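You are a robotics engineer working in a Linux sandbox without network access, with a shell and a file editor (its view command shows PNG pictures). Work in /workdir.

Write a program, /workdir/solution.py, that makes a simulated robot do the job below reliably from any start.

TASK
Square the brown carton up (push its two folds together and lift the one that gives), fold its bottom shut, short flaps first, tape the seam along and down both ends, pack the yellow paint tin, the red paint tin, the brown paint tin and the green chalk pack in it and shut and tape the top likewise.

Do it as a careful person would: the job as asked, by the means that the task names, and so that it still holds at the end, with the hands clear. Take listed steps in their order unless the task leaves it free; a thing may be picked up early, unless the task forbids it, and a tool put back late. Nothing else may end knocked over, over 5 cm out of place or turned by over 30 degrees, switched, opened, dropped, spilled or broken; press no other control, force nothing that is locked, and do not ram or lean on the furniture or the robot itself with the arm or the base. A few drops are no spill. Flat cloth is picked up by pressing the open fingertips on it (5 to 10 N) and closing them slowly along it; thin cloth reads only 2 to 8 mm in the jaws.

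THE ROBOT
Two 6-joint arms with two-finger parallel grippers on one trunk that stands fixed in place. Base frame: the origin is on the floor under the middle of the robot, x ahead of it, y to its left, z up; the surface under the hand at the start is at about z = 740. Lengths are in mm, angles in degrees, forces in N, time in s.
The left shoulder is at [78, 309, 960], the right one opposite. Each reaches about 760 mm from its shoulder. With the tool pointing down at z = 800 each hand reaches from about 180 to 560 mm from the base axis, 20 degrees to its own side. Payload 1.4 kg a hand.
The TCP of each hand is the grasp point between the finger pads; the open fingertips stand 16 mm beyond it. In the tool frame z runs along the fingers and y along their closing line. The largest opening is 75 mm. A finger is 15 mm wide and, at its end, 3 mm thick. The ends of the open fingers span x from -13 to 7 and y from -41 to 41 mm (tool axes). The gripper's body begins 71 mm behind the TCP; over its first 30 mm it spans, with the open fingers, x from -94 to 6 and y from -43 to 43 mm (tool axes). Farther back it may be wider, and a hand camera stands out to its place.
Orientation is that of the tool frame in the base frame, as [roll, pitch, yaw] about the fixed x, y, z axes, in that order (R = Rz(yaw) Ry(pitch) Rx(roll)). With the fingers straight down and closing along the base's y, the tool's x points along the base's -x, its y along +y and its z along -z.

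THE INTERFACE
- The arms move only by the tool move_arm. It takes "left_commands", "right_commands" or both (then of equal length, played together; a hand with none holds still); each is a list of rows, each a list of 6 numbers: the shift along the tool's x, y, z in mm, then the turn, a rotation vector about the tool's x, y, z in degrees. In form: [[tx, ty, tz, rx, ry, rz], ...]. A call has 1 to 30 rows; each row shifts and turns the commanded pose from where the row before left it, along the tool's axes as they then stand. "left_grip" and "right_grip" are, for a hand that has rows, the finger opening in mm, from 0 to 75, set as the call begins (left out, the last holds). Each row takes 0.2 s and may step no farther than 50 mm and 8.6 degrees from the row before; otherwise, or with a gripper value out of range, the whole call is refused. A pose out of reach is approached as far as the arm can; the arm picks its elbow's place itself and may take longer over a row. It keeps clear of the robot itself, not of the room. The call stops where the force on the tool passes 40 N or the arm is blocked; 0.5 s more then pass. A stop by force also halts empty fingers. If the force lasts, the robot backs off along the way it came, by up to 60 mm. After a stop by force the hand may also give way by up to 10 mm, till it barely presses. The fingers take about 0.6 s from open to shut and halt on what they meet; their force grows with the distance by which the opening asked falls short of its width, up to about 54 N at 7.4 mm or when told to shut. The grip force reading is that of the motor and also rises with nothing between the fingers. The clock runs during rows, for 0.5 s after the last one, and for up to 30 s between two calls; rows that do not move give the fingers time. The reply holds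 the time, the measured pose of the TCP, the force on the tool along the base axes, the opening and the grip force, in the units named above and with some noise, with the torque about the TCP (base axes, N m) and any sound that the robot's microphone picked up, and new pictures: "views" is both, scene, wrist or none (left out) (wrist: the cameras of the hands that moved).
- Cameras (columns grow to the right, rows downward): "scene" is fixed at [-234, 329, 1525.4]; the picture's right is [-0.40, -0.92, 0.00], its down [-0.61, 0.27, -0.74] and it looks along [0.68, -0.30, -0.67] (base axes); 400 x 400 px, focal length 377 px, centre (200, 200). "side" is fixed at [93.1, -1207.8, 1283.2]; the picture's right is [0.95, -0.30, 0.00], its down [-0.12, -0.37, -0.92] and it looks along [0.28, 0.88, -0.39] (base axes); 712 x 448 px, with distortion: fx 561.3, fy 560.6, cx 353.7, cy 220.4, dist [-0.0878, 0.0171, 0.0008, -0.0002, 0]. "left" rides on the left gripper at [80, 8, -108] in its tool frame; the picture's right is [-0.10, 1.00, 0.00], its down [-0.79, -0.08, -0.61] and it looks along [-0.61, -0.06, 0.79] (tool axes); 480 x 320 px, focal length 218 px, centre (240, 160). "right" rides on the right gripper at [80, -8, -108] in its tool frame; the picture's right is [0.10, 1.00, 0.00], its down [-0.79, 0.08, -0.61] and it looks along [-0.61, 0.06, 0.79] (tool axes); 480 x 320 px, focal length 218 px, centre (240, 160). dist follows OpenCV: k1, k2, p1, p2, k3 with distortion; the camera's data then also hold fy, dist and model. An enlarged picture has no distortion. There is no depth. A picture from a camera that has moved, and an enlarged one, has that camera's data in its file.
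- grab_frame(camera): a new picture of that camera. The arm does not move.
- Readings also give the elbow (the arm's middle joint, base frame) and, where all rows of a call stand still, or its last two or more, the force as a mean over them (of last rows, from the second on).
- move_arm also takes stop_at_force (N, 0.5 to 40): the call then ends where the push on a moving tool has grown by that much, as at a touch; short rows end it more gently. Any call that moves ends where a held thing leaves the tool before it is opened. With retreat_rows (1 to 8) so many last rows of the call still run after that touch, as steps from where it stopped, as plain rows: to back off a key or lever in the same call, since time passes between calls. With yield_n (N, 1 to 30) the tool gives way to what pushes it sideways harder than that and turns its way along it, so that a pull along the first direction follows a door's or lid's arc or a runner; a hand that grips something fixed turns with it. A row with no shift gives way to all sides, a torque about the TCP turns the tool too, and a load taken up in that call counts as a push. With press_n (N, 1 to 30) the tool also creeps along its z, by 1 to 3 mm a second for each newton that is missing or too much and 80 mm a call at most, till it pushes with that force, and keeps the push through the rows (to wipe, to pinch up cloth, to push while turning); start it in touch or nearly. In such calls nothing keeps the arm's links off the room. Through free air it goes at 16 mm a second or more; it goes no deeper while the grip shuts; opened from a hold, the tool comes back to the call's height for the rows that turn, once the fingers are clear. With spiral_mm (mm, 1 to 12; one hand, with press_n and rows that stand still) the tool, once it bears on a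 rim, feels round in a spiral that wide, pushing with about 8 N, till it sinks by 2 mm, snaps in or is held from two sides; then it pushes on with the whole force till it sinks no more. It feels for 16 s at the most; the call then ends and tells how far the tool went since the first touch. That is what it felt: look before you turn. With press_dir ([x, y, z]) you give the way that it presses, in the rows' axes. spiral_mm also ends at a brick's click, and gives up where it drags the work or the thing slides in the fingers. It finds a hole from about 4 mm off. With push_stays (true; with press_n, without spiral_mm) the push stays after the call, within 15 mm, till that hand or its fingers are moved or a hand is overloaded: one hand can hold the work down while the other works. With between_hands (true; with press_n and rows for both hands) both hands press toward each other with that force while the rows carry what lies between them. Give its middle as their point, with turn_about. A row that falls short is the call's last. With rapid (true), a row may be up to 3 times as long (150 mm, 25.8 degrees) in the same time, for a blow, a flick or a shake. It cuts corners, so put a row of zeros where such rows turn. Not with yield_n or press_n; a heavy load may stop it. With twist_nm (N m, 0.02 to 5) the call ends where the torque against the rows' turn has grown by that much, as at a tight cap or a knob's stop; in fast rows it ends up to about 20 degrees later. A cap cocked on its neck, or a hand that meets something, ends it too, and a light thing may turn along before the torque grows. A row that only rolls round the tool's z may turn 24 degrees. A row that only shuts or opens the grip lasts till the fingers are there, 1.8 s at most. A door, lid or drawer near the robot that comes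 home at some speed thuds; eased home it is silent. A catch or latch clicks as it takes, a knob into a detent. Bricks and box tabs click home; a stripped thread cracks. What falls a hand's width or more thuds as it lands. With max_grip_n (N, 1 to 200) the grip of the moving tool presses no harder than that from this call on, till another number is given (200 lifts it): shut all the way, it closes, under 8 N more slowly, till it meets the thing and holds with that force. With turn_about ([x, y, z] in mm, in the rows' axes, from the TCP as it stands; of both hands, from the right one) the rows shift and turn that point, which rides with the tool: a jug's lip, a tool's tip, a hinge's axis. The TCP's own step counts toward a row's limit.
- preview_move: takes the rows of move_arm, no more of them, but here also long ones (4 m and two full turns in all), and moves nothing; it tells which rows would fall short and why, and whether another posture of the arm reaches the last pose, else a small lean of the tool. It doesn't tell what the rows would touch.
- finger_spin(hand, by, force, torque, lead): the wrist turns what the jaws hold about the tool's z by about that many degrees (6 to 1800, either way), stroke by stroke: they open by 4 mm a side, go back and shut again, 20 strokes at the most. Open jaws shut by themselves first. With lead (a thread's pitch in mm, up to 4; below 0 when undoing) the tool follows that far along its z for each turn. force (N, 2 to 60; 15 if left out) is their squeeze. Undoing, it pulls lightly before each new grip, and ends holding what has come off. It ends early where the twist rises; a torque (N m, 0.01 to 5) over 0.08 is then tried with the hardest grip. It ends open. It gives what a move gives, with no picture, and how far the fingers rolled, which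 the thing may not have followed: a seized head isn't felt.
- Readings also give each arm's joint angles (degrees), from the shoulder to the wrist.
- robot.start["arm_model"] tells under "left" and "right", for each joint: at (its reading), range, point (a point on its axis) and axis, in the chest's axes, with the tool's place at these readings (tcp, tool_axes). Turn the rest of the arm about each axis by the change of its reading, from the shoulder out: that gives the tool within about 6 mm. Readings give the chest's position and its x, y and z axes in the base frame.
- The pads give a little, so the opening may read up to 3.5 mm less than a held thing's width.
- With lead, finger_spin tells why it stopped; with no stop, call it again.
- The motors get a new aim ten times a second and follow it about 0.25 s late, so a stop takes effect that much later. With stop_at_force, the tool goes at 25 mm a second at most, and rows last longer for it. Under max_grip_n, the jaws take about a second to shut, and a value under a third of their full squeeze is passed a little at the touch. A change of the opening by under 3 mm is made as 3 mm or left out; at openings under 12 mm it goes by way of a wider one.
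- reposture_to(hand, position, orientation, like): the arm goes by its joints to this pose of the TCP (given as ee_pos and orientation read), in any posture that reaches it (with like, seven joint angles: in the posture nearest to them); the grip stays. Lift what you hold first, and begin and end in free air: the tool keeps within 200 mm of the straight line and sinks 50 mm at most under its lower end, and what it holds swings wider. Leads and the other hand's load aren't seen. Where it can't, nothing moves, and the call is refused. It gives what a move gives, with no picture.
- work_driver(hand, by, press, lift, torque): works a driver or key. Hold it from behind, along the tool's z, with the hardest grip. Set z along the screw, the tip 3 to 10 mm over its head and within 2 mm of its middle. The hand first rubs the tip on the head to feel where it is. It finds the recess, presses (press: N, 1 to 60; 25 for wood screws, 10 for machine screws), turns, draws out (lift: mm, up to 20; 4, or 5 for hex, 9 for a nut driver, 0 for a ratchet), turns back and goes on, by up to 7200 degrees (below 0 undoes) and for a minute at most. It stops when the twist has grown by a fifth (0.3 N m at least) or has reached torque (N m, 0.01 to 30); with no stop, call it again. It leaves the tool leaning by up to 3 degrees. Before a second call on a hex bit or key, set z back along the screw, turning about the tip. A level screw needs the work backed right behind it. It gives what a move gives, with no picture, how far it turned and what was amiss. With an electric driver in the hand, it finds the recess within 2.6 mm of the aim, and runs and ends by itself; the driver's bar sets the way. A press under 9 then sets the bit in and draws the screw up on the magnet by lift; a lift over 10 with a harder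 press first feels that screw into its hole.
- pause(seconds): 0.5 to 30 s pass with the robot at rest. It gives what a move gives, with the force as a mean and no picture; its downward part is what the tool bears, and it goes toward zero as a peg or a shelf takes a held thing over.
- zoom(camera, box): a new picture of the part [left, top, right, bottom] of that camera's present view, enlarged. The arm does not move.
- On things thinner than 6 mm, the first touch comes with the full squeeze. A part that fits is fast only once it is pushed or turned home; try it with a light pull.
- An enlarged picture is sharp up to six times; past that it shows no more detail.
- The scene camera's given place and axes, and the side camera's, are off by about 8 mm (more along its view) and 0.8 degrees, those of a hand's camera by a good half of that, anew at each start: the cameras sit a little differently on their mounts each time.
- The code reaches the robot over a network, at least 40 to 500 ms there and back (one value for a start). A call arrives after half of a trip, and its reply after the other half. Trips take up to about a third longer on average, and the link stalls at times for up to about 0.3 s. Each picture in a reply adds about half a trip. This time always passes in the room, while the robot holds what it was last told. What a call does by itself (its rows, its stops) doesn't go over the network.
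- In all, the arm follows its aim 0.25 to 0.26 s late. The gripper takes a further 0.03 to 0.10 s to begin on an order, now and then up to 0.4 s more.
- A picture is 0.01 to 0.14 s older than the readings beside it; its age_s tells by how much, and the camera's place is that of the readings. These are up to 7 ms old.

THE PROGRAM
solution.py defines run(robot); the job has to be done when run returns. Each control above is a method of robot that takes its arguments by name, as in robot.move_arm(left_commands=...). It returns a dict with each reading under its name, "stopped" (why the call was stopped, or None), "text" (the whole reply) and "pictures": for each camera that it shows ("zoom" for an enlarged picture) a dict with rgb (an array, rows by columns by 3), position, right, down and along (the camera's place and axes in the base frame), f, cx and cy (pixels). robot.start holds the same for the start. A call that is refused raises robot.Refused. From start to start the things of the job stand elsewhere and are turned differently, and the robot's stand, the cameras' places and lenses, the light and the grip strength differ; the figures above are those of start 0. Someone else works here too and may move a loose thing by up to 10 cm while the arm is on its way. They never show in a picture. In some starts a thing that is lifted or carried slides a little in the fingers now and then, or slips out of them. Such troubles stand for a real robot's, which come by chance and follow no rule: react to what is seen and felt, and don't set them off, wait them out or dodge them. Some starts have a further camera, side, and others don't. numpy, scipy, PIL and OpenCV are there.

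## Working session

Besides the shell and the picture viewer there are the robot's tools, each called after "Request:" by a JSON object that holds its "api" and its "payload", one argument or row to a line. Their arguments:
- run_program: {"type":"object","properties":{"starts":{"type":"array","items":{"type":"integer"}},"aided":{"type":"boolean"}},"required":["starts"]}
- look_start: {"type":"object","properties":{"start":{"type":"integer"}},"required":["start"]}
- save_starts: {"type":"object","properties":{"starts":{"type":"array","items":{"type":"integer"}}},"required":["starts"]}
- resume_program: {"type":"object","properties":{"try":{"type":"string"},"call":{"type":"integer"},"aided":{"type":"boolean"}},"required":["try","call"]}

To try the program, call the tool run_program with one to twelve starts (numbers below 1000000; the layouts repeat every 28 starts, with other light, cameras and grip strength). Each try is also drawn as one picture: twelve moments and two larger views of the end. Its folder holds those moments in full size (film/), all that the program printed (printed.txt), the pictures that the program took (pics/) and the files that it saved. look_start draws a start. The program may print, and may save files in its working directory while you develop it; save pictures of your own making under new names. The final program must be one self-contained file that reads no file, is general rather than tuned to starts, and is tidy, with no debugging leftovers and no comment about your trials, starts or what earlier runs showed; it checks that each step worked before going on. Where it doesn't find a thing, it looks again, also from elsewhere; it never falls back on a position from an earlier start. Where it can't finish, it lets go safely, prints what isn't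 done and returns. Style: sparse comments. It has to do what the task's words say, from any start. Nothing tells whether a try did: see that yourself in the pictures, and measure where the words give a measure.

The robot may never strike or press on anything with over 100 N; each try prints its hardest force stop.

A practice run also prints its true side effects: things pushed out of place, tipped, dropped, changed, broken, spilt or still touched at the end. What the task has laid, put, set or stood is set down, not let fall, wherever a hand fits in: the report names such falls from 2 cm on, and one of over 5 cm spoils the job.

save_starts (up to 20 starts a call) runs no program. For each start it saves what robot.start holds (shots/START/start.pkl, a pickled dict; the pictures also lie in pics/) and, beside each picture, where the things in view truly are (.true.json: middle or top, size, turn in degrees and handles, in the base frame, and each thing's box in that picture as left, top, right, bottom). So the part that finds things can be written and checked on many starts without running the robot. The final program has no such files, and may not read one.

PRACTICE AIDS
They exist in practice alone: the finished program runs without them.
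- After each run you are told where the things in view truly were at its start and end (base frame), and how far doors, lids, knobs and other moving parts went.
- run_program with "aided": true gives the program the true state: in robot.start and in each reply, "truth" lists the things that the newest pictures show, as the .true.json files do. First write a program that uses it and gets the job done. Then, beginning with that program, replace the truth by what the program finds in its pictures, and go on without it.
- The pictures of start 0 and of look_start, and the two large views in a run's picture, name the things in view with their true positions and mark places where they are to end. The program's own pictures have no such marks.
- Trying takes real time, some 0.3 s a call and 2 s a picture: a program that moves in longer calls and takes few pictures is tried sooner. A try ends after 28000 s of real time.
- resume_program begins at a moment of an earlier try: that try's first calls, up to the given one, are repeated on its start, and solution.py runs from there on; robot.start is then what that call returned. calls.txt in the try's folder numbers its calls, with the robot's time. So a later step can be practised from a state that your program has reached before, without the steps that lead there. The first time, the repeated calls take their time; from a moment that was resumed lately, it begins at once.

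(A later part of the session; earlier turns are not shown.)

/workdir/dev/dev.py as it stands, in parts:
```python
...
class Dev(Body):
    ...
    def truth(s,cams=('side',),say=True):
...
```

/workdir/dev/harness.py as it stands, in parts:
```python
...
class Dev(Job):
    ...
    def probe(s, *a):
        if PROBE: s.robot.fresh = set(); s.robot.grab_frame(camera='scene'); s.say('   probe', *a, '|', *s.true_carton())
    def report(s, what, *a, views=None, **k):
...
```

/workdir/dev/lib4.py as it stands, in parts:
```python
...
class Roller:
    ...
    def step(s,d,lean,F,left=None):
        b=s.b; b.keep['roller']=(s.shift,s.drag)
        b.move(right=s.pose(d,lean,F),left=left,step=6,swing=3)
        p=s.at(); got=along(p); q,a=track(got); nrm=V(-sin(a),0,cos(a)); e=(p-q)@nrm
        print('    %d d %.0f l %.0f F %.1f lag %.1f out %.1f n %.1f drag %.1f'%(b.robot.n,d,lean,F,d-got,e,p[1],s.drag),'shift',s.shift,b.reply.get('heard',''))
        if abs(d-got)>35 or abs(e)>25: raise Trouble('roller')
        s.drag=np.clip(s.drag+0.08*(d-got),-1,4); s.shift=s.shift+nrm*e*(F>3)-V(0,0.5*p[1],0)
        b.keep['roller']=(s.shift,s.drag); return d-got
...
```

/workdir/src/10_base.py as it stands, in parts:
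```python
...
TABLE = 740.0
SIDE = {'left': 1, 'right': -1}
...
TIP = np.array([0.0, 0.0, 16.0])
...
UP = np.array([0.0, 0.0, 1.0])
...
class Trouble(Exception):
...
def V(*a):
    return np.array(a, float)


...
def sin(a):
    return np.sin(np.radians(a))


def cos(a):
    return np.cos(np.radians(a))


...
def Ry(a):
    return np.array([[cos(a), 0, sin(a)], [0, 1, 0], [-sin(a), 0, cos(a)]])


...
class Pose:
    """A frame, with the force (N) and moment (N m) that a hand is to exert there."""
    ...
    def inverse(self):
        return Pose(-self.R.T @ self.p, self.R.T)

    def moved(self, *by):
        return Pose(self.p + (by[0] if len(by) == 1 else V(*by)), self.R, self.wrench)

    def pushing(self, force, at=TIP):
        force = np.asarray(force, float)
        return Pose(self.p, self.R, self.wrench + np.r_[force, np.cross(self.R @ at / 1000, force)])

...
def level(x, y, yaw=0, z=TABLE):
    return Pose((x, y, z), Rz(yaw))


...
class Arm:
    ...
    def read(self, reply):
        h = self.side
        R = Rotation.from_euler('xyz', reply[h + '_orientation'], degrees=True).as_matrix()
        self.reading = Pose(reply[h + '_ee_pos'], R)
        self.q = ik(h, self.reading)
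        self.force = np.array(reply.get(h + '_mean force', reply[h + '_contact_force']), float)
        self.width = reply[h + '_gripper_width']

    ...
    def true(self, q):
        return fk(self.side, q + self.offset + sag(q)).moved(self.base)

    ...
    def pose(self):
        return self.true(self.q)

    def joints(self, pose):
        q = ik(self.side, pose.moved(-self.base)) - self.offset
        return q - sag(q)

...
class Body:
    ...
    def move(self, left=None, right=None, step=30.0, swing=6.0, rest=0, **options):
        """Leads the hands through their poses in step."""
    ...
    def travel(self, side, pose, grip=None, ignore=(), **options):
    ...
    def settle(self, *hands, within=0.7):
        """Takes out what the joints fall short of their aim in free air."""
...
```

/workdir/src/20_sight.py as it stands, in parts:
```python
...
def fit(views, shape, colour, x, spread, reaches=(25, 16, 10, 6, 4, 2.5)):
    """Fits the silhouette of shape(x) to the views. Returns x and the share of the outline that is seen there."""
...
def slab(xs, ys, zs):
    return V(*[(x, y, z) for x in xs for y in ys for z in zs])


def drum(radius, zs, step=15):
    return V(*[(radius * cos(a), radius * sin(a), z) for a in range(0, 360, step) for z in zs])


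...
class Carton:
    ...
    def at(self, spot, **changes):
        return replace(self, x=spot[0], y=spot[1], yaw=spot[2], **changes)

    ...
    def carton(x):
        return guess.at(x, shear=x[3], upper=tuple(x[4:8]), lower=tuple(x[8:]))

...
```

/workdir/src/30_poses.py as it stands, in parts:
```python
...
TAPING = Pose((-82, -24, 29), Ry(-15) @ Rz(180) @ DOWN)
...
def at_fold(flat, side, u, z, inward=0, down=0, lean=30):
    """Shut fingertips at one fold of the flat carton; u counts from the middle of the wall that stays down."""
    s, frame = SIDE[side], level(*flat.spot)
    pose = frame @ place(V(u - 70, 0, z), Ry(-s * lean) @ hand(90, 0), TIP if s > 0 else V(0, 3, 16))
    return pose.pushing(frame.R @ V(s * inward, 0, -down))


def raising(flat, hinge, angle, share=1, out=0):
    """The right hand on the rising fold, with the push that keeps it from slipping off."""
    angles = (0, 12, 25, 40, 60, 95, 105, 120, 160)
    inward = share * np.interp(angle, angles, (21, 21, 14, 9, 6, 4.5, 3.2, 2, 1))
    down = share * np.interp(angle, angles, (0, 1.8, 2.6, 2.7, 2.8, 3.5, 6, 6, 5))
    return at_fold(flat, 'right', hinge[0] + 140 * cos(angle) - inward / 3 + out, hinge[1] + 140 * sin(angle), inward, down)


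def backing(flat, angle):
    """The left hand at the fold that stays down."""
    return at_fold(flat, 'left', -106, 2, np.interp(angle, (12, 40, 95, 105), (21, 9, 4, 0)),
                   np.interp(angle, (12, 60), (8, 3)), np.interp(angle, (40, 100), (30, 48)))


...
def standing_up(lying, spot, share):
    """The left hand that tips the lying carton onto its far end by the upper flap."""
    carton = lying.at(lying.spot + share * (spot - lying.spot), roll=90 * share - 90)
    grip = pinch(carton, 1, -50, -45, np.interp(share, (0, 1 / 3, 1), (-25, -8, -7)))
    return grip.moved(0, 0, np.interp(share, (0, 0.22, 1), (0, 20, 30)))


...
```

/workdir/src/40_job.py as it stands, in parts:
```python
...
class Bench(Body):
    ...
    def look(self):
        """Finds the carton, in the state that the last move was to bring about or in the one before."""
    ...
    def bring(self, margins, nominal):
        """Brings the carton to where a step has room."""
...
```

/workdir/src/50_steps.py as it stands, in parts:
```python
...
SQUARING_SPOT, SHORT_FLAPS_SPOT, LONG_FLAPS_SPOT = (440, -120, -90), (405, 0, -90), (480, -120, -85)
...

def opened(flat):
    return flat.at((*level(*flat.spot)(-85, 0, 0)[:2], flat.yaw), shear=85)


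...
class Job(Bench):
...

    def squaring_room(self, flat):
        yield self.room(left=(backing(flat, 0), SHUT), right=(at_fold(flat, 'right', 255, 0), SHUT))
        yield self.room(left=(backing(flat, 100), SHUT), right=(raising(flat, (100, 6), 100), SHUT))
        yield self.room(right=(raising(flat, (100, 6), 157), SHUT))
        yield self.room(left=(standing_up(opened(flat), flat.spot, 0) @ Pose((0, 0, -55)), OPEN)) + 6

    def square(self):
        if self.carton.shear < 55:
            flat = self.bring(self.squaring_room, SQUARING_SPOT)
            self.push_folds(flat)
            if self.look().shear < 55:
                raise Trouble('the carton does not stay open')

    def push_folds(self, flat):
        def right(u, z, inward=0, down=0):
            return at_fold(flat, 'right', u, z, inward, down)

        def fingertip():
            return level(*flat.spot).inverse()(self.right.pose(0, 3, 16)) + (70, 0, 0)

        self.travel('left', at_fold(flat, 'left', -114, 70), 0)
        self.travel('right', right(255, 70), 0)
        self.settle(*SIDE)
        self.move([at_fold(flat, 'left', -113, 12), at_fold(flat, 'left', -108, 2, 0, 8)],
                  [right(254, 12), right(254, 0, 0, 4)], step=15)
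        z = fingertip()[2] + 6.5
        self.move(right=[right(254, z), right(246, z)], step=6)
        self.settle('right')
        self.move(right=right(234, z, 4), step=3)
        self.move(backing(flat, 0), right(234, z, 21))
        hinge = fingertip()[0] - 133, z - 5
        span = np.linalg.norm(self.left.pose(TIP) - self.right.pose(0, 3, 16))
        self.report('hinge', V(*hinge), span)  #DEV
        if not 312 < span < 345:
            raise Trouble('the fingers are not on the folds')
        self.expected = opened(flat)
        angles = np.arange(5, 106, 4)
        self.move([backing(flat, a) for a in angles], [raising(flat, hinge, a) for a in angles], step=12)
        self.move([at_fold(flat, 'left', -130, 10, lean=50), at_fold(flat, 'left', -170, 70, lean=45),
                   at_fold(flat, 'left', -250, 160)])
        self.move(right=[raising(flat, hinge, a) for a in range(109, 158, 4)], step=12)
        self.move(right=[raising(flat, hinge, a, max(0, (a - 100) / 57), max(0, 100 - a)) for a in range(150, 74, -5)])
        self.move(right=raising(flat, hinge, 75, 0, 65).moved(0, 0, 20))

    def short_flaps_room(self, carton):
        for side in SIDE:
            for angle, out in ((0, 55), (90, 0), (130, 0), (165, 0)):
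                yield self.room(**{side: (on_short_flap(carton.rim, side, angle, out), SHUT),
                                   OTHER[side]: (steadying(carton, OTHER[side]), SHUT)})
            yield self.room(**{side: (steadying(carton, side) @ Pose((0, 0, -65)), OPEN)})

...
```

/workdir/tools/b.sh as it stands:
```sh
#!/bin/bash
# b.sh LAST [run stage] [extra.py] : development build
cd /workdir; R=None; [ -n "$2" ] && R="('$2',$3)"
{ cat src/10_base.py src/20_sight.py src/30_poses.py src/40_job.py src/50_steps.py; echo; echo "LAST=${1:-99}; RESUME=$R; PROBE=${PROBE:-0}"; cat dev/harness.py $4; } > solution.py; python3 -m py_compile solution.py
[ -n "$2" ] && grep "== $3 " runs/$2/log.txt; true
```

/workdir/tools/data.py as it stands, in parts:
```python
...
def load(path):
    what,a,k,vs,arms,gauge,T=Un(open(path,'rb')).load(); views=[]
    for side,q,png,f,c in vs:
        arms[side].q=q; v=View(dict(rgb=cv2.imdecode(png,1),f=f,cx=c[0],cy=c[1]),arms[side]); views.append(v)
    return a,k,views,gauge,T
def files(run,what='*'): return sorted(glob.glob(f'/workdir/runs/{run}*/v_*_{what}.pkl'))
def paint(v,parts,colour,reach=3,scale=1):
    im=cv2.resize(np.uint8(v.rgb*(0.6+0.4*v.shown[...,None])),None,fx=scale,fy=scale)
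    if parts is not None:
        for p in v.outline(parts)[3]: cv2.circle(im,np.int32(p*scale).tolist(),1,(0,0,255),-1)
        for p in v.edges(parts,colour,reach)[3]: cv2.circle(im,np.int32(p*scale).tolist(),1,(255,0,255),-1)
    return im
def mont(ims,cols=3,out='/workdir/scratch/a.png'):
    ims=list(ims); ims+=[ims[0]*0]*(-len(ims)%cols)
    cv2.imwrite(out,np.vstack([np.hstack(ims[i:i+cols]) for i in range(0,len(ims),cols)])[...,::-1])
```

```bash
cd /workdir; cat runs/105_start1/log.txt | cut -c1-200
```

```text
236 == 1 square the carton up t385 real 0 cpu 0
250    probe lean 10 1 [219.4   1.4   2.4] | [ 445.1 -115.2  746. ] y-78.3 t0 s2
254    probe 10 [216.2   2.3  14.8] [-5.2 13.8  8.7] [ 4.  -7.1 -1.8] | [ 445.6 -114.7  752.5] y-78.3 t2 s2
256    probe 14 [214.3   2.   16. ] [-1.9 16.8  8.5] [  9.6 -11.5  -2.1] | [ 445.1 -114.7  753. ] y-78.3 t2 s2
258    probe 18 [212.7   1.6  17. ] [-11.3  22.2   9.2] [  9.1 -14.5  -2.9] | [ 445.1 -114.7  753. ] y-78.3 t2 s2
260    probe 22 [210.9   1.5  18. ] [-13.   25.5   8.5] [  4.8 -17.9  -1.2] | [ 445.1 -114.7  753.5] y-78.3 t2 s2
262    probe 26 [209.3   1.3  20.6] [-12.8  29.2   8.8] [  8.3 -22.4  -0.7] | [ 445.1 -114.7  755. ] y-78.3 t3 s2
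266    probe after | [ 445.  -116.2  746.5] y-78.3 t0 s2
271    probe lean 10 5 [219.8  -1.9   3.2] | [ 445.  -115.7  746.5] y-78.3 t0 s2
275    probe 10 [216.9  -2.6  15.8] [-4.9 13.8  9.5] [ 0.7 -7.2 -2.1] | [ 445.1 -115.2  752. ] y-78.3 t2 s2
277    probe 14 [214.5  -2.   18.8] [-5.5 17.8  8.3] [-2.8 -9.8 -1.4] | [ 445.6 -114.7  753.5] y-78.3 t3 s2
279    probe 18 [212.9  -1.1  20.3] [-5.1 20.   8.5] [  9.6 -13.4  -0.8] | [ 445.6 -114.7  754.5] y-78.3 t3 s2
281    probe 22 [211.2  -1.1  20.4] [-11.5  26.4   9.3] [  3.9 -17.7  -0.9] | [ 445.6 -114.7  754.5] y-78.3 t3 s2
283    probe 26 [209.7  -0.4  22.5] [-6.3 25.9  5.3] [  7.3 -22.2  -1.9] | [ 446.1 -114.7  755.5] y-78.3 t3 s2
287    probe after | [ 446.5 -116.2  746.5] y-78.3 t0 s2
292    probe lean 0 2 [222.4   0.9   1.4] | [ 446.5 -116.2  746.5] y-78.3 t0 s2
296    probe 10 [218.7  -0.6  11.1] [-0.9 12.3  9. ] [ 1.9 -8.3 -2.5] | [ 445.5 -115.7  750.5] y-78.3 t1 s2
298    probe 14 [216.8   0.3  13.3] [-4.3 15.8  7.4] [  4.7 -11.5  -1.5] | [ 446.  -115.7  752. ] y-78.3 t2 s2
300    probe 18 [214.8   0.8  15.2] [-0.6 19.   8.5] [  6.4 -13.9  -2. ] | [ 446.  -115.7  753. ] y-78.3 t2 s2
302    probe 22 [213.2   0.9  15.9] [-7.8 24.6  7.3] [  8.4 -17.8  -1.9] | [ 446.  -115.7  753. ] y-78.3 t2 s2
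304    probe 26 [211.8   2.2  17.9] [-9.  26.8  8. ] [  9.4 -21.9  -1.2] | [ 446.5 -115.7  754. ] y-78.3 t3 s2
308    probe after | [ 445.  -117.2  746.5] y-78.3 t0 s2
313    probe lean 5 2 [221.5   0.4   1.9] | [ 445.  -117.2  746.5] y-78.3 t0 s2
317    probe 10 [218.1  -0.8  13.1] [-3.5 12.4  8.6] [ 5.  -8.  -2.4] | [ 445.  -116.7  751.5] y-78.3 t2 s2
319    probe 14 [216.2  -0.6  14.7] [ 1.1 14.5  7. ] [  3.3 -12.4  -1.6] | [ 445.  -116.2  752. ] y-78.3 t2 s2
321    probe 18 [214.4  -0.4  16.3] [-2.1 18.6 10.5] [ -0.5 -14.6  -0.6] | [ 445.  -116.2  753.5] y-78.3 t2 s2
323    probe 22 [213.    0.3  18. ] [-4.4 21.1  5.9] [  3.3 -17.7   0.1] | [ 445.5 -116.7  754. ] y-78.3 t3 s2
325    probe 26 [211.4   0.9  18.4] [-6.8 27.   6.3] [ 12.3 -21.9   0. ] | [ 445.5 -116.7  754. ] y-78.3 t3 s2
329    probe after | [ 445.  -118.2  746.5] y-78.3 t0 s2
334    probe lean 15 2 [221.1  -2.6   2.2] | [ 445.  -118.2  746. ] y-78.3 t0 s2
338    probe 10 [217.8  -2.2  14.4] [-3.7 13.   9.7] [ 2.  -7.8 -2.4] | [ 445.  -117.2  752. ] y-78.3 t2 s2
340    probe 14 [216.2  -1.6  16.2] [-4.7 17.1  9.2] [  8.  -12.5  -3. ] | [ 445.  -117.2  753. ] y-78.3 t2 s2
342    probe 18 [214.6  -1.6  18.9] [-3.3 20.3  8.7] [  8.9 -15.   -1.4] | [ 445.  -116.7  754.5] y-78.3 t3 s2
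344    probe 22 [212.5  -1.9  21. ] [-2.9 24.1  9.2] [ -1.6 -17.6   0.2] | [ 445.  -116.7  755.5] y-78.3 t3 s2
346    probe 26 [211.   -1.7  21.1] [-5.7 26.5  8.2] [  8.9 -21.5  -0.5] | [ 445.  -116.7  755. ] y-78.3 t3 s2
350    probe after | [ 445.  -118.2  746.5] y-78.3 t0 s2
355    probe lean 20 2 [220.7  -3.8   2.5] | [ 444.5 -118.2  746.5] y-78.3 t0 s2
359    probe 10 [218.   -1.4  14.8] [-2.6 11.7  8.7] [ 3.5 -8.2 -2.5] | [ 445.5 -117.2  752. ] y-78.3 t2 s2
361    probe 14 [216.1  -1.   16.7] [-2.8 15.   8.4] [  4.6 -12.1  -2.1] | [ 445.5 -117.2  753. ] y-78.3 t2 s2
363    probe 18 [214.2  -1.   19.3] [-4.  20.9  8.1] [  6.  -15.7  -1.3] | [ 445.5 -116.7  754.5] y-78.3 t3 s2
365    probe 22 [212.8  -1.   20.4] [-6.7 25.6  9.7] [  8.2 -18.1  -1.6] | [ 445.5 -116.7  755. ] y-78.3 t3 s2
367    probe 26 [211.2  -1.5  21.5] [-5.7 25.9  8. ] [  9.4 -22.6  -1.4] | [ 445.5 -117.2  755. ] y-78.3 t3 s2
371    probe after | [ 446.  -118.2  746.5] y-78.3 t0 s2
376    probe lean -10 2 [230.3  -0.    0.9] | [ 446.  -118.2  746.5] y-78.3 t0 s2
380    probe 10 [223.4  -0.8  10.3] [-4.5 12.4  9.1] [ 1.5 -8.  -2.4] | [ 445.  -117.7  750.5] y-78.3 t1 s2
382    probe 14 [221.1   0.5  14.3] [-1.3 14.3  8.6] [  6.2 -11.6  -1.4] | [ 446.  -117.7  753. ] y-78.3 t2 s2
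384    probe 18 [219.2   0.7  15.4] [-5.3 19.7  8.7] [ -1.9 -16.4  -0.3] | [ 446.  -117.7  753.5] y-78.3 t2 s2
386    probe 22 [218.    1.4  15.9] [-8.1 22.7  8.5] [  5.5 -18.8  -1.3] | [ 446.  -117.7  753.5] y-78.3 t3 s2
388    probe 26 [216.1   2.1  16.6] [-6.2 26.9  7.6] [  9.3 -21.7  -0.6] | [ 446.5 -117.7  754. ] y-78.3 t3 s2
392    probe after | [ 446.  -119.2  746.5] y-78.3 t0 s2
392 == 2 stand it on its top t556 real 128 cpu 1
```

```bash
cd /workdir; cat > dev/k1.py <<'E'
def _square(self):
    flat = self.carton; arm = self.right
    def right(u, z, inward=0, down=0): return at_fold(flat, 'right', u, z, inward, down)
    def fingertip(): return level(*flat.spot).inverse()(self.right.pose(0, 3, 16)) + (70, 0, 0)
    def aside(z, angle): return arm.true(arm.joints(right(222, z)) - (angle, 0, 0, 0, 0, 0))
    self.travel('left', at_fold(flat, 'left', -114, 70), 0)
    self.travel('right', right(255, 70), 0)
    self.move([at_fold(flat, 'left', -113, 12)], [right(254, 12)], step=15)
    self.move([at_fold(flat, 'left', -108, 2, 0, 8)], step=5)
    for height in (5, 6, 7, 8, 9, 4, 10, 11, 12):
        self.move(right=aside(12, 5)); self.move(right=aside(0, 5).pushing(-4 * UP), step=5)
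        z0 = fingertip()[2]; hs = []
        for z in z0 + np.arange(0, 20, 0.7):
            self.move(right=aside(z, 5)); hs.append(fingertip()[2] - z0)
            if hs[-1] > height - 0.4: break
        self.move(right=[aside(z, a) for a in (4, 3, 2, 1, 0)])
        self.probe('height', height, V(*hs), fingertip() - (0, 0, z0))
        L = lambda f: at_fold(flat, 'left', -106, 2, f, 8)
        self.move(L(8), right(222, z, 8))
        self.probe('8N', fingertip() - (0, 0, z0))
        if fingertip()[0] < 205: break
        self.move(L(8), right(220, z + 14, 8), step=4)
        for f in (8, 11, 14, 17, 20, 23, 26):
            self.move(L(f), right(222 - f / 3, z + 14, f))
            self.robot.grab_frame(camera='scene')
            if self.robot.truth['right wall']['now'] > 3.5: break
        self.probe(f, fingertip() - (0, 0, z0), self.left.force, self.right.force)
        self.move(L(8), right(222, z + 12, 8))
        self.move(L(8), right(222, z, 8), step=4)
        self.move(L(0), right(246, z), step=4)
        self.probe('after')
Dev.square = _square
Dev.do = lambda s, step: step()
E
PROBE=1 tools/b.sh 2 100_start1 1 dev/k1.py
```

```text
236 == 1 square the carton up t385 real 207 cpu 16
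```

Request:
{"api": "resume_program", "payload": {
  "try": "100_start1",
  "call": 236,
  "aided": true
}}

```text
start 1: the program ran to its end; ended at 508 s after 125 calls; force stops 0; side effects: carton is still touched; picture: runs/106_start1/film.png
truly, at the start (base frame, mm): brown carton middle [385.0, -263.0, 742.0], turned -16.0 degrees; yellow paint tin middle [330.0, 47.0, 759.0], turned -167.0 degrees; brown carton inside top [373.0, -306.0, 813.0], turned -16.0 degrees; red paint tin middle [389.0, -61.0, 759.0], turned 134.0 degrees; brown paint tin middle [468.0, 123.0, 759.0], turned 118.0 degrees; green chalk pack middle [378.0, 167.0, 753.0], turned 123.0 degrees; brown carton left wall middle [356.0, -255.0, 748.0], turned to 2.0 degrees (shut 90.0, open 0.0); brown carton left top flap middle [380.0, -175.0, 748.0], turned to 0.0 degrees (shut 90.0, open 0.0); brown carton front top flap middle [410.0, -180.0, 742.0], turned to 0.0 degrees (shut 90.0, open 0.0); brown carton left bottom flap middle [333.0, -334.0, 748.0], turned to 0.0 degrees (shut 90.0, open 0.0); brown carton front bottom flap middle [361.0, -346.0, 742.0], turned to 0.0 degrees (shut 90.0, open 0.0); brown carton back wall middle [519.0, -303.0, 751.0], turned to 178.0 degrees (shut 90.0, open 0.0); brown carton back top flap middle [544.0, -220.0, 751.0], turned to 0.0 degrees (shut 90.0, open 0.0); brown carton back bottom flap middle [495.0, -385.0, 751.0], turned to 0.0 degrees (shut 90.0, open 0.0); brown carton right bottom flap middle [525.0, -390.0, 744.0], turned to -0.0 degrees (shut 90.0, open 0.0); red tape gun middle [479.0, -561.0, 769.0], turned -12.0 degrees
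truly, at the end (base frame, mm): brown carton middle [447.0, -63.0, 742.0], turned -78.0 degrees; yellow paint tin middle [499.0, 344.0, 759.0], turned -123.0 degrees; brown carton inside top [403.0, -73.0, 813.0], turned -78.0 degrees; red paint tin middle [328.0, 286.0, 759.0], turned -148.0 degrees; brown paint tin middle [308.0, 361.0, 759.0], turned 112.0 degrees; green chalk pack middle [385.0, 344.0, 753.0], turned -179.0 degrees; brown carton right wall middle [483.0, -229.0, 744.0], turned to 2.0 degrees (shut 90.0, open 0.0); brown carton back wall middle [476.0, -200.0, 751.0], turned to 178.0 degrees (shut 90.0, open 0.0); brown carton left wall middle [440.0, -34.0, 748.0], turned to 2.0 degrees (shut 90.0, open 0.0); brown carton right bottom flap middle [402.0, -247.0, 744.0], turned to -0.0 degrees (shut 90.0, open 0.0); brown carton back bottom flap middle [392.0, -218.0, 751.0], turned to 0.0 degrees (shut 90.0, open 0.0); brown carton right top flap middle [563.0, -211.0, 744.0], turned to -0.0 degrees (shut 90.0, open 0.0); brown carton back top flap middle [561.0, -181.0, 751.0], turned to 0.0 degrees (shut 90.0, open 0.0); brown carton left bottom flap middle [360.0, -51.0, 748.0], turned to 0.0 degrees (shut 90.0, open 0.0); brown carton left top flap middle [521.0, -16.0, 748.0], turned to 0.0 degrees (shut 90.0, open 0.0); brown carton front bottom flap middle [362.0, -81.0, 742.0], turned to 0.1 degrees (shut 90.0, open 0.0)
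truly, parts that move: brown carton left wall turns from 90 (shut) to 0 (open) degrees: 2 at the start, 2 to 9.1 on the way, 2 at the end; brown carton left top flap turns from 90 (shut) to 0 (open) degrees: 0 at the start, 0 to 0 on the way, 0 at the end; brown carton front top flap turns from 90 (shut) to 0 (open) degrees: 0 at the start, 0 to 0.1 on the way, 0 at the end; brown carton left bottom flap turns from 90 (shut) to 0 (open) degrees: 0 at the start, 0 to 0 on the way, 0 at the end; brown carton front bottom flap turns from 90 (shut) to 0 (open) degrees: 0 at the start, 0 to 0.1 on the way, 0.1 at the end; brown carton back wall turns from 90 (shut) to 0 (open) degrees: 178 at the start, 170.9 to 178 on the way, 178 at the end; brown carton back top flap turns from 90 (shut) to 0 (open) degrees: 0 at the start, 0 to 0 on the way, 0 at the end; brown carton back bottom flap turns from 90 (shut) to 0 (open) degrees: 0 at the start, 0 to 0 on the way, 0 at the end
done 361
```

```bash
cd /workdir; cat runs/106_start1/log.txt | cut -c1-200
```

```text
236 == 1 square the carton up t385 real 0 cpu 0
255    probe height 5 [1.4 1.3 1.5 2.1 2.2 2.  2.3 2.4 4.4 4.4 4.9] [221.4  -3.9   6.4] | [ 446.5 -116.7  746.5] y-77.3 t0 s2
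257    probe 8N [217.6  -3.9   7.2] | [ 446.5 -116.2  746.5] y-77.3 t0 s2
271    probe 23 [210.6  -1.1  24.7] [-5.6 24.4  7. ] [  8.2 -23.9   0.4] | [ 447.5 -115.7  755. ] y-77.3 t0 s9
275    probe after | [ 446.5 -117.7  746.5] y-77.3 t0 s2
294    probe height 6 [1.2 1.4 2.8 2.6 2.7 3.3 3.8 4.2 4.2 4.3 4.3 4.3 5.3 5.2 5.7] [222.4  -3.5   7.1] | [ 447.  -117.7  746.5] y-77.3 t0 s2
296    probe 8N [218.4  -3.2  10.9] | [ 446.5 -116.7  747. ] y-77.3 t0 s2
304    probe 14 [214.4  -3.1  22.1] [-10.   17.5  11.5] [  7.9 -16.1   0.4] | [ 446.5 -116.2  752.5] y-77.3 t0 s7
308    probe after | [ 447.5 -117.7  746.5] y-77.3 t0 s2
325    probe height 7 [1.4 1.3 1.5 1.4 2.  3.  3.  4.4 4.9 5.6 6.  6.  6.7] [222.3  -4.1   8.8] | [ 447.5 -117.7  746. ] y-77.3 t0 s2
327    probe 8N [218.3  -4.3   9.4] | [ 447.5 -116.7  746. ] y-77.3 t0 s2
335    probe 14 [214.8  -3.3  21.3] [-9.  18.5 11.4] [ -0.4 -15.1  -2.3] | [ 447.5 -116.2  752. ] y-77.3 t0 s7
339    probe after | [ 447.5 -117.7  746.5] y-77.3 t0 s2
359    probe height 8 [1.3 1.4 1.6 1.6 1.8 2.2 2.8 3.  3.  3.6 4.  4.6 5.3 5.9 5.9 7.9] [222.2  -2.9  11.9] | [ 448.  -117.7  746.5] y-77.3 t0 s2
361    probe 8N [177.8  -5.4  23.9] | [ 452.9 -139.2  746.5] y-78.3 t0 s2
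361 == 2 stand it on its top t508 real 96 cpu 1
```

```bash
cd /workdir; python3 - <<'E'
p='src/50_steps.py'; s=open(p).read()
old=s[s.index("    def square(self):"):s.index("    def short_flaps_room(self, carton):")]
new='''    def square(self):
        if self.carton.shear < 55:
            self.push_folds(self.bring(self.squaring_room, SQUARING_SPOT))
            if self.look().shear < 55:
                raise Trouble('the carton does not stay open')

    def push_folds(self, carton):
        flat, first = sheared(carton, FLAT), carton.shear
        hinge = self.feel_for_fold(flat, first)

        def push(angles):
            self.move([backing(flat, a) for a in angles], [raising(flat, hinge, a) for a in angles], step=12)
            return np.linalg.norm(self.left.pose(TIP) - self.right.pose(EDGE)) - np.hypot(193 + 140 * cos(angles[-1]), 140 * sin(angles[-1]))

        self.expected = [sheared(flat, shear) for shear in (85, 50, 25)]
        self.move([backing(flat, first).eased(0.3)], [raising(flat, hinge, first, 0.3)])
        slack_ = np.linalg.norm(self.left.pose(TIP) - self.right.pose(EDGE)) - np.hypot(193 + 140 * cos(first), 140 * sin(first))
        self.report('span', slack_)  #DEV
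        if abs(slack_) > 16:
            raise Trouble('the fingers are not on the folds')
        way = np.linspace(first, first + 36, 10)
        longer = push(way)
        self.report('gives', longer)  #DEV
        if longer > 8:
            push(way[::-1])
            raise Trouble('the fold does not give')
        push(np.arange(way[-1] + 4, 106, 4))
        self.move([at_fold(flat, 'left', -130, 10, lean=50), at_fold(flat, 'left', -170, 70, lean=45),
                   at_fold(flat, 'left', -250, 160)])
        self.move(right=[raising(flat, hinge, a) for a in range(109, 158, 4)], step=12)
        self.move(right=[raising(flat, hinge, a, max(0, (a - 100) / 57), max(0, 100 - a)) for a in range(150, 74, -5)])
        self.move(right=raising(flat, hinge, 75, 0, 65).moved(0, 0, 20))

    def feel_for_fold(self, flat, angle):
        """Sets the fingertips on the folds, the right one level with the crease: pushed above or below it, nothing gives."""
        def swung(z, by):
            return self.right.true(self.right.joints(at_fold(flat, 'right', 82 + 140 * cos(angle), z)) - (by, 0, 0, 0, 0, 0))

        self.travel('left', at_fold(flat, 'left', -114, 70), 0)
        self.travel('right', at_fold(flat, 'right', 255, 70), 0)
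        self.move(at_fold(flat, 'left', -113, 12), at_fold(flat, 'right', 254, 12), step=15)
        self.settle(*SIDE, within=2)
        self.move(at_fold(flat, 'left', -108, 2, 0, 8), at_fold(flat, 'right', 254, 0, 0, 4), step=5)
        z = crease = self.right.pose(EDGE)[2] - TABLE + 3 + 140 * sin(angle)
        for _ in range(8):
            self.move(right=[swung(z - 5, 5)] + [swung(z, by) for by in range(5, -1, -1)], step=7)
            miss = self.right.pose(EDGE)[2] - TABLE - crease
            self.report('fold', z, miss)  #DEV
            if abs(miss) < 1.4:
                return 82, z - 140 * sin(angle)
            self.move(right=swung(z, 5), step=10)
            z -= 0.6 * miss
        raise Trouble('the fingertip does not meet the crease')

'''
s=s.replace(old,new)
s=s.replace('''def opened(flat):
    return flat.at((*level(*flat.spot)(-85, 0, 0)[:2], flat.yaw), shear=85)
''','''def sheared(lying, shear):
    """The lying carton opened to another angle over the wall that stays down."""
    return lying.at((*level(*lying.spot)(70 * (cos(shear) - cos(lying.shear)), 0, 0)[:2], lying.yaw), shear=shear)
''')
s=s.replace('''    def squaring_room(self, flat):
''','''    def squaring_room(self, carton):
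        flat = sheared(carton, FLAT)
''')
s=s.replace("standing_up(opened(flat), flat.spot, 0)","standing_up(sheared(flat, 100), flat.spot, 0)")
open(p,'w').write(s)
E
grep -n "expected" src/*.py | cut -c1-170; grep -n "2\.2" src/*.py
```

```text
src/40_job.py:20:        self.table = self.carton = self.expected = self.gun_home = None
src/40_job.py:26:        self.carton, self.blocks['carton'], self.expected = carton, carton.block, None
src/40_job.py:151:        guesses, self.views = [guess for guess in (self.expected, self.carton) if guess], []
src/40_job.py:355:            self.expected = self.carton.at(spot)
src/40_job.py:356:            (self.slide if self.carton.shear < 20 else self.tow if limp else self.drag)(self.expected)
src/40_job.py:459:                goal = self.expected = start.at(spot)
src/50_steps.py:107:        self.expected = [sheared(flat, shear) for shear in (85, 50, 25)]
src/50_steps.py:169:        self.expected = lying.at(spot, roll=0)
src/50_steps.py:171:        self.move(left=[pinch(self.expected, 1, -50, -45, bend) for bend in (-7, 0)], step=8, swing=3)
src/50_steps.py:180:            self.expected = replace(carton, upper=carton.upper[:flap] + (angle,) + carton.upper[flap + 1:])
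src/50_steps.py:216:            self.expected = replace(self.expected, x=rim.p[0], y=rim.p[1], shear=np.clip(carton.shear, 87, 93))
src/50_steps.py:289:        self.expected = replace(carton, upper=CLOSED)
src/50_steps.py:290:        self.blocks['carton'] = self.expected.block
src/50_steps.py:329:            self.expected = way[-1]
src/20_sight.py:172:    shear: float = 2.2
```

```bash
cd /workdir; cat > scratch/t.py <<'E'
exec(open('/workdir/tools/data.py').read())
ims=[]
HANDLE=slab((-190, -64), (-34.5, -14), (15, 43))
for f in files('100','inhand'):
    a,k,vs,g,T=load(f)
    if not (a[0] in('before','after') or a[0]>0): continue
    v=vs[0]; v.maps['gun']=np.maximum(v.maps['red'],v.maps['tape'])
    pose=v.arm.true(v.q)
    def shape(x): 
        F=pose@Pose((x[0],x[3],x[1]),Ry(x[2]))@TAPING.inverse()
        return [F(HANDLE),F(drum(RR,(4,54),8))]
    RR=58
    x,seen=fit(vs,shape,'gun',[0,0,0,0],[8,5,4,1],(40,25,16,10,6,4,2.5))
    print(f[14:],a[0] if isinstance(a[0],str) else '',x,round(seen,2),np.abs(fit.miss).mean().round(2))
    ims.append(paint(v,shape(x),'gun')[:200,100:380])
mont(ims[:20],5)
E
python3 scratch/t.py
```

```text
100_start2/v_0497_inhand.pkl  [21.4  3.8  2.  -0.2] 0.53 0.5
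100_start2/v_0506_inhand.pkl before [21.2  2.5  0.4 -0.4] 0.58 0.93
100_start2/v_0589_inhand.pkl  [19.3  7.5  2.6 -0.1] 0.54 0.57
100_start2/v_0598_inhand.pkl before [18.8  7.3  1.  -0.3] 0.54 0.76
100_start2/v_0693_inhand.pkl  [18.7  7.4  2.8 -0.1] 0.54 0.67
100_start2/v_0702_inhand.pkl before [18.1  7.1  0.9 -0.4] 0.61 0.61
100_start2/v_0792_inhand.pkl  [ 3.   2.5  0.6 -0. ] 0.22 0.83
100_start2/v_0801_inhand.pkl before [ 1.9  0.5  2.4 -0.3] 0.24 0.86
100_start4/v_0482_inhand.pkl  [22.6  7.2  2.2 -0.6] 0.49 0.66
100_start4/v_0491_inhand.pkl before [21.4  8.2  0.4 -0.8] 0.58 0.86
100_start4/v_0609_inhand.pkl  [20.8  6.3  2.4 -0.6] 0.5 0.76
100_start4/v_0618_inhand.pkl before [19.5  7.1 -0.4 -0.8] 0.57 0.84
100_start4/v_0714_inhand.pkl  [ 1.6 -3.3 -3.2 -0.9] 0.52 0.59
100_start4/v_0722_inhand.pkl before [-0.   1.3 -3.6 -3.9] 0.61 0.79
100_start4/v_0788_inhand.pkl after [ 3.5  1.   0.  -1.2] 0.38 2.07
100_start4/v_0848_inhand.pkl  [24.5  4.6  1.7 -0.5] 0.48 0.62
100_start4/v_0857_inhand.pkl before [25.5  2.6  2.  -0.9] 0.51 1.16
100_start5/v_0447_inhand.pkl  [22.3  5.3  0.6 -0.4] 0.43 1.01
100_start5/v_0478_inhand.pkl  [21.   6.7  1.2 -0.7] 0.54 0.5
100_start5/v_0487_inhand.pkl before [23.   6.3  2.9 -0.7] 0.58 1.0
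100_start5/v_0568_inhand.pkl  [21.6  7.   1.9 -0.7] 0.59 0.5
100_start5/v_0577_inhand.pkl before [23.4  6.6  3.2 -0.8] 0.57 1.05
100_start5/v_0675_inhand.pkl  [18.   5.8  1.9 -0.5] 0.6 0.76
100_start5/v_0684_inhand.pkl before [21.   3.1  1.1 -1. ] 0.56 1.27
```

View /workdir/scratch/a.png

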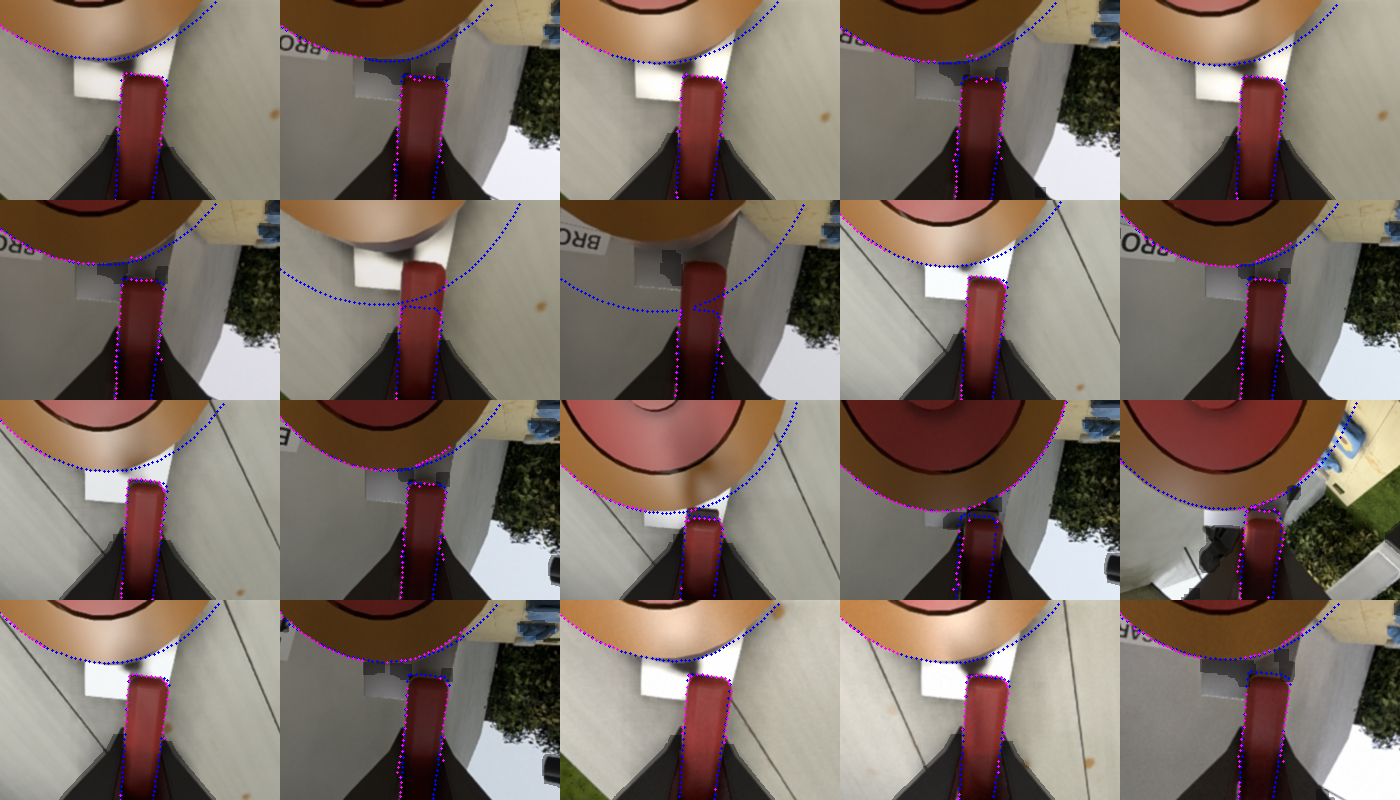

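```bash
cd /workdir; awk '$1>=700 && $1<=830' runs/100_start4/log.txt | grep -v station | cut -c1-170 | awk '!/roll \[/ || NR%2==0'; cat > scratch/t.py <<'E'
exec(open('/workdir/tools/data.py').read())
ims=[]
for f in files('100','tape'):
    a,k,vs,g,T=load(f); print(f,a[0])
    for v in vs: ims+=[paint(v,a[1].parts,'card'), np.uint8(255*np.dstack([v.maps['tape']]*3))]
mont(ims,2)
E
python3 scratch/t.py
```

```text
706 look [427 -47 -22.5 r0 s90 U53,84,54,85 L0,1,2,-0] 0.92 | true [422.9 -48.9 861. ] y-21.7 t90 s90 kb=52 fb=52 lb=87 rb=87
708 close gun [ 372.3 -547.6   51.1  740.2] [ 372.3 -548.1   51.1  740.4] 0.67 0.92 true [ 375.3 -550.   769. ] 50.00 0
710 close gun [ 372.3 -548.1   51.1  740.4] [ 374.2 -544.6   51.7  740.3] 0.75 0.90 true [ 375.3 -550.   769. ] 50.00 0
714 inhand 0.97
722 inhand before
739 roll [-171.8    0.     7. ] [-2.3 -7.6 -0.4  0. ] [0. 0. 0.] rip
741 roll [-151.8    0.     7. ] [-1.   0.3  0.5  0.9] [-8.3  0.1 -0. ] 
743 roll [-133.8    0.     7. ] [-0.2  0.1 -0.1  0.7] [-7.9 -0.3 -0. ] 
745 roll [-120.     0.     1.5] [-5.6 -4.4 -1.6  0.1] [-7.8  0.4 -0. ] 
747 roll [-100.     0.     1.5] [10.9 -2.6 -0.4 -0. ] [-7.8  1.7 -0. ] 
749 roll [-88.   0.   7.] [-3.2 -0.4  1.2  0.4] [-7.8  0.4 -0. ] rip
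751 roll [-63.   0.   7.] [ 8.3  0.  -0.3  0.5] [-7.8 -0.6 -0.3] 
753 roll [-35.   0.   7.] [-2.   0.1  0.3  0.9] [-7.8 -0.1 -0.1] rip
757 roll [-5.  13.3  7. ] [-0.7 -0.7 -1.4  0.5] [-7.8  0.2 -0.5] 
759 roll [25.  26.7  7. ] [ 1.4 -0.6 -0.5  0.4] [-7.8  1.3 -1.5] rip
761 roll [55. 40.  7.] [ 0.9 -0.2 -0.8  0.4] [-7.8  1.6 -2.2] rip
763 roll [82. 52.  7.] [ 0.8 -0.5  0.9  0.5] [-7.8  2.  -3. ] rip
772 roll [95.  58.   1.5] [-8.4 -2.2  2.7  0.6] [-7.8  1.1 -3.5] 
774 roll [115.   58.    1.5] [ 4.5 -5.9 -6.3 -0.2] [-7.8  2.9 -3.5] 
776 roll [137.   58.    1.5] [ 1.3 -6.9  1.6  0.6] [-7.8  6.8 -3.5] 
778 roll [146.  58.   7.] [ 0.6 -0.9  7.3  0.7] [ 2.7  8.2 -0. ] 
780 roll [164.  58.   7.] [-1.   0.   1.9  1.1] [ 3.4  1.1 -0. ] 
782 roll [171.8  52.    5. ] [-1.7 -1.1 -1.4  1.1] [ 3.5 -0.1 -0. ] 
784   heard snap
788 inhand after
801 close gun [ 374.2 -544.6   51.7  740.3] [ 370.1 -546.8   52.1  741.2] 0.87 0.95 true [ 373.8 -549.8  769. ] 51.00 0
808 look [429 -48 -21.0 r0 s90 U90,90,90,90 L2,1,3,1] 0.90 | true [426.9 -49.8 861. ] y-20.7 t90 s90
811 tape (1.00 0.00 1.00) [429 -48 -21.0 r0 s90 U90,90,90,90 L2,1,3,1]
811 TROUBLE the tape does not lie along the seam and down both ends tape
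821 look [429 -49 -21.0 r0 s90 U90,90,90,90 L1,0,2,1] 0.89 | true [426.9 -49.8 861. ] y-20.7 t90 s90
823 close gun [ 370.1 -546.8   52.1  741.2] [ 370.1 -547.    51.9  740.1] 0.67 0.93 true [ 373.8 -549.8  769. ] 51.00 0
825 close gun [ 370.1 -547.    51.9  740.1] [ 352.1 -572.7   51.6  740.2] 0.62 0.38 true [ 373.8 -549.8  769. ] 51.00 0
830 close gun [ 370.1 -545.2   52.9  741.2] [ 370.3 -546.9   51.9  740.1] 0.74 0.91 true [ 373.8 -549.8  769. ] 51.00 0
/workdir/runs/100_start4/v_0811_tape.pkl [np.float64(1.0), np.float64(0.0), np.float64(1.0)]
```

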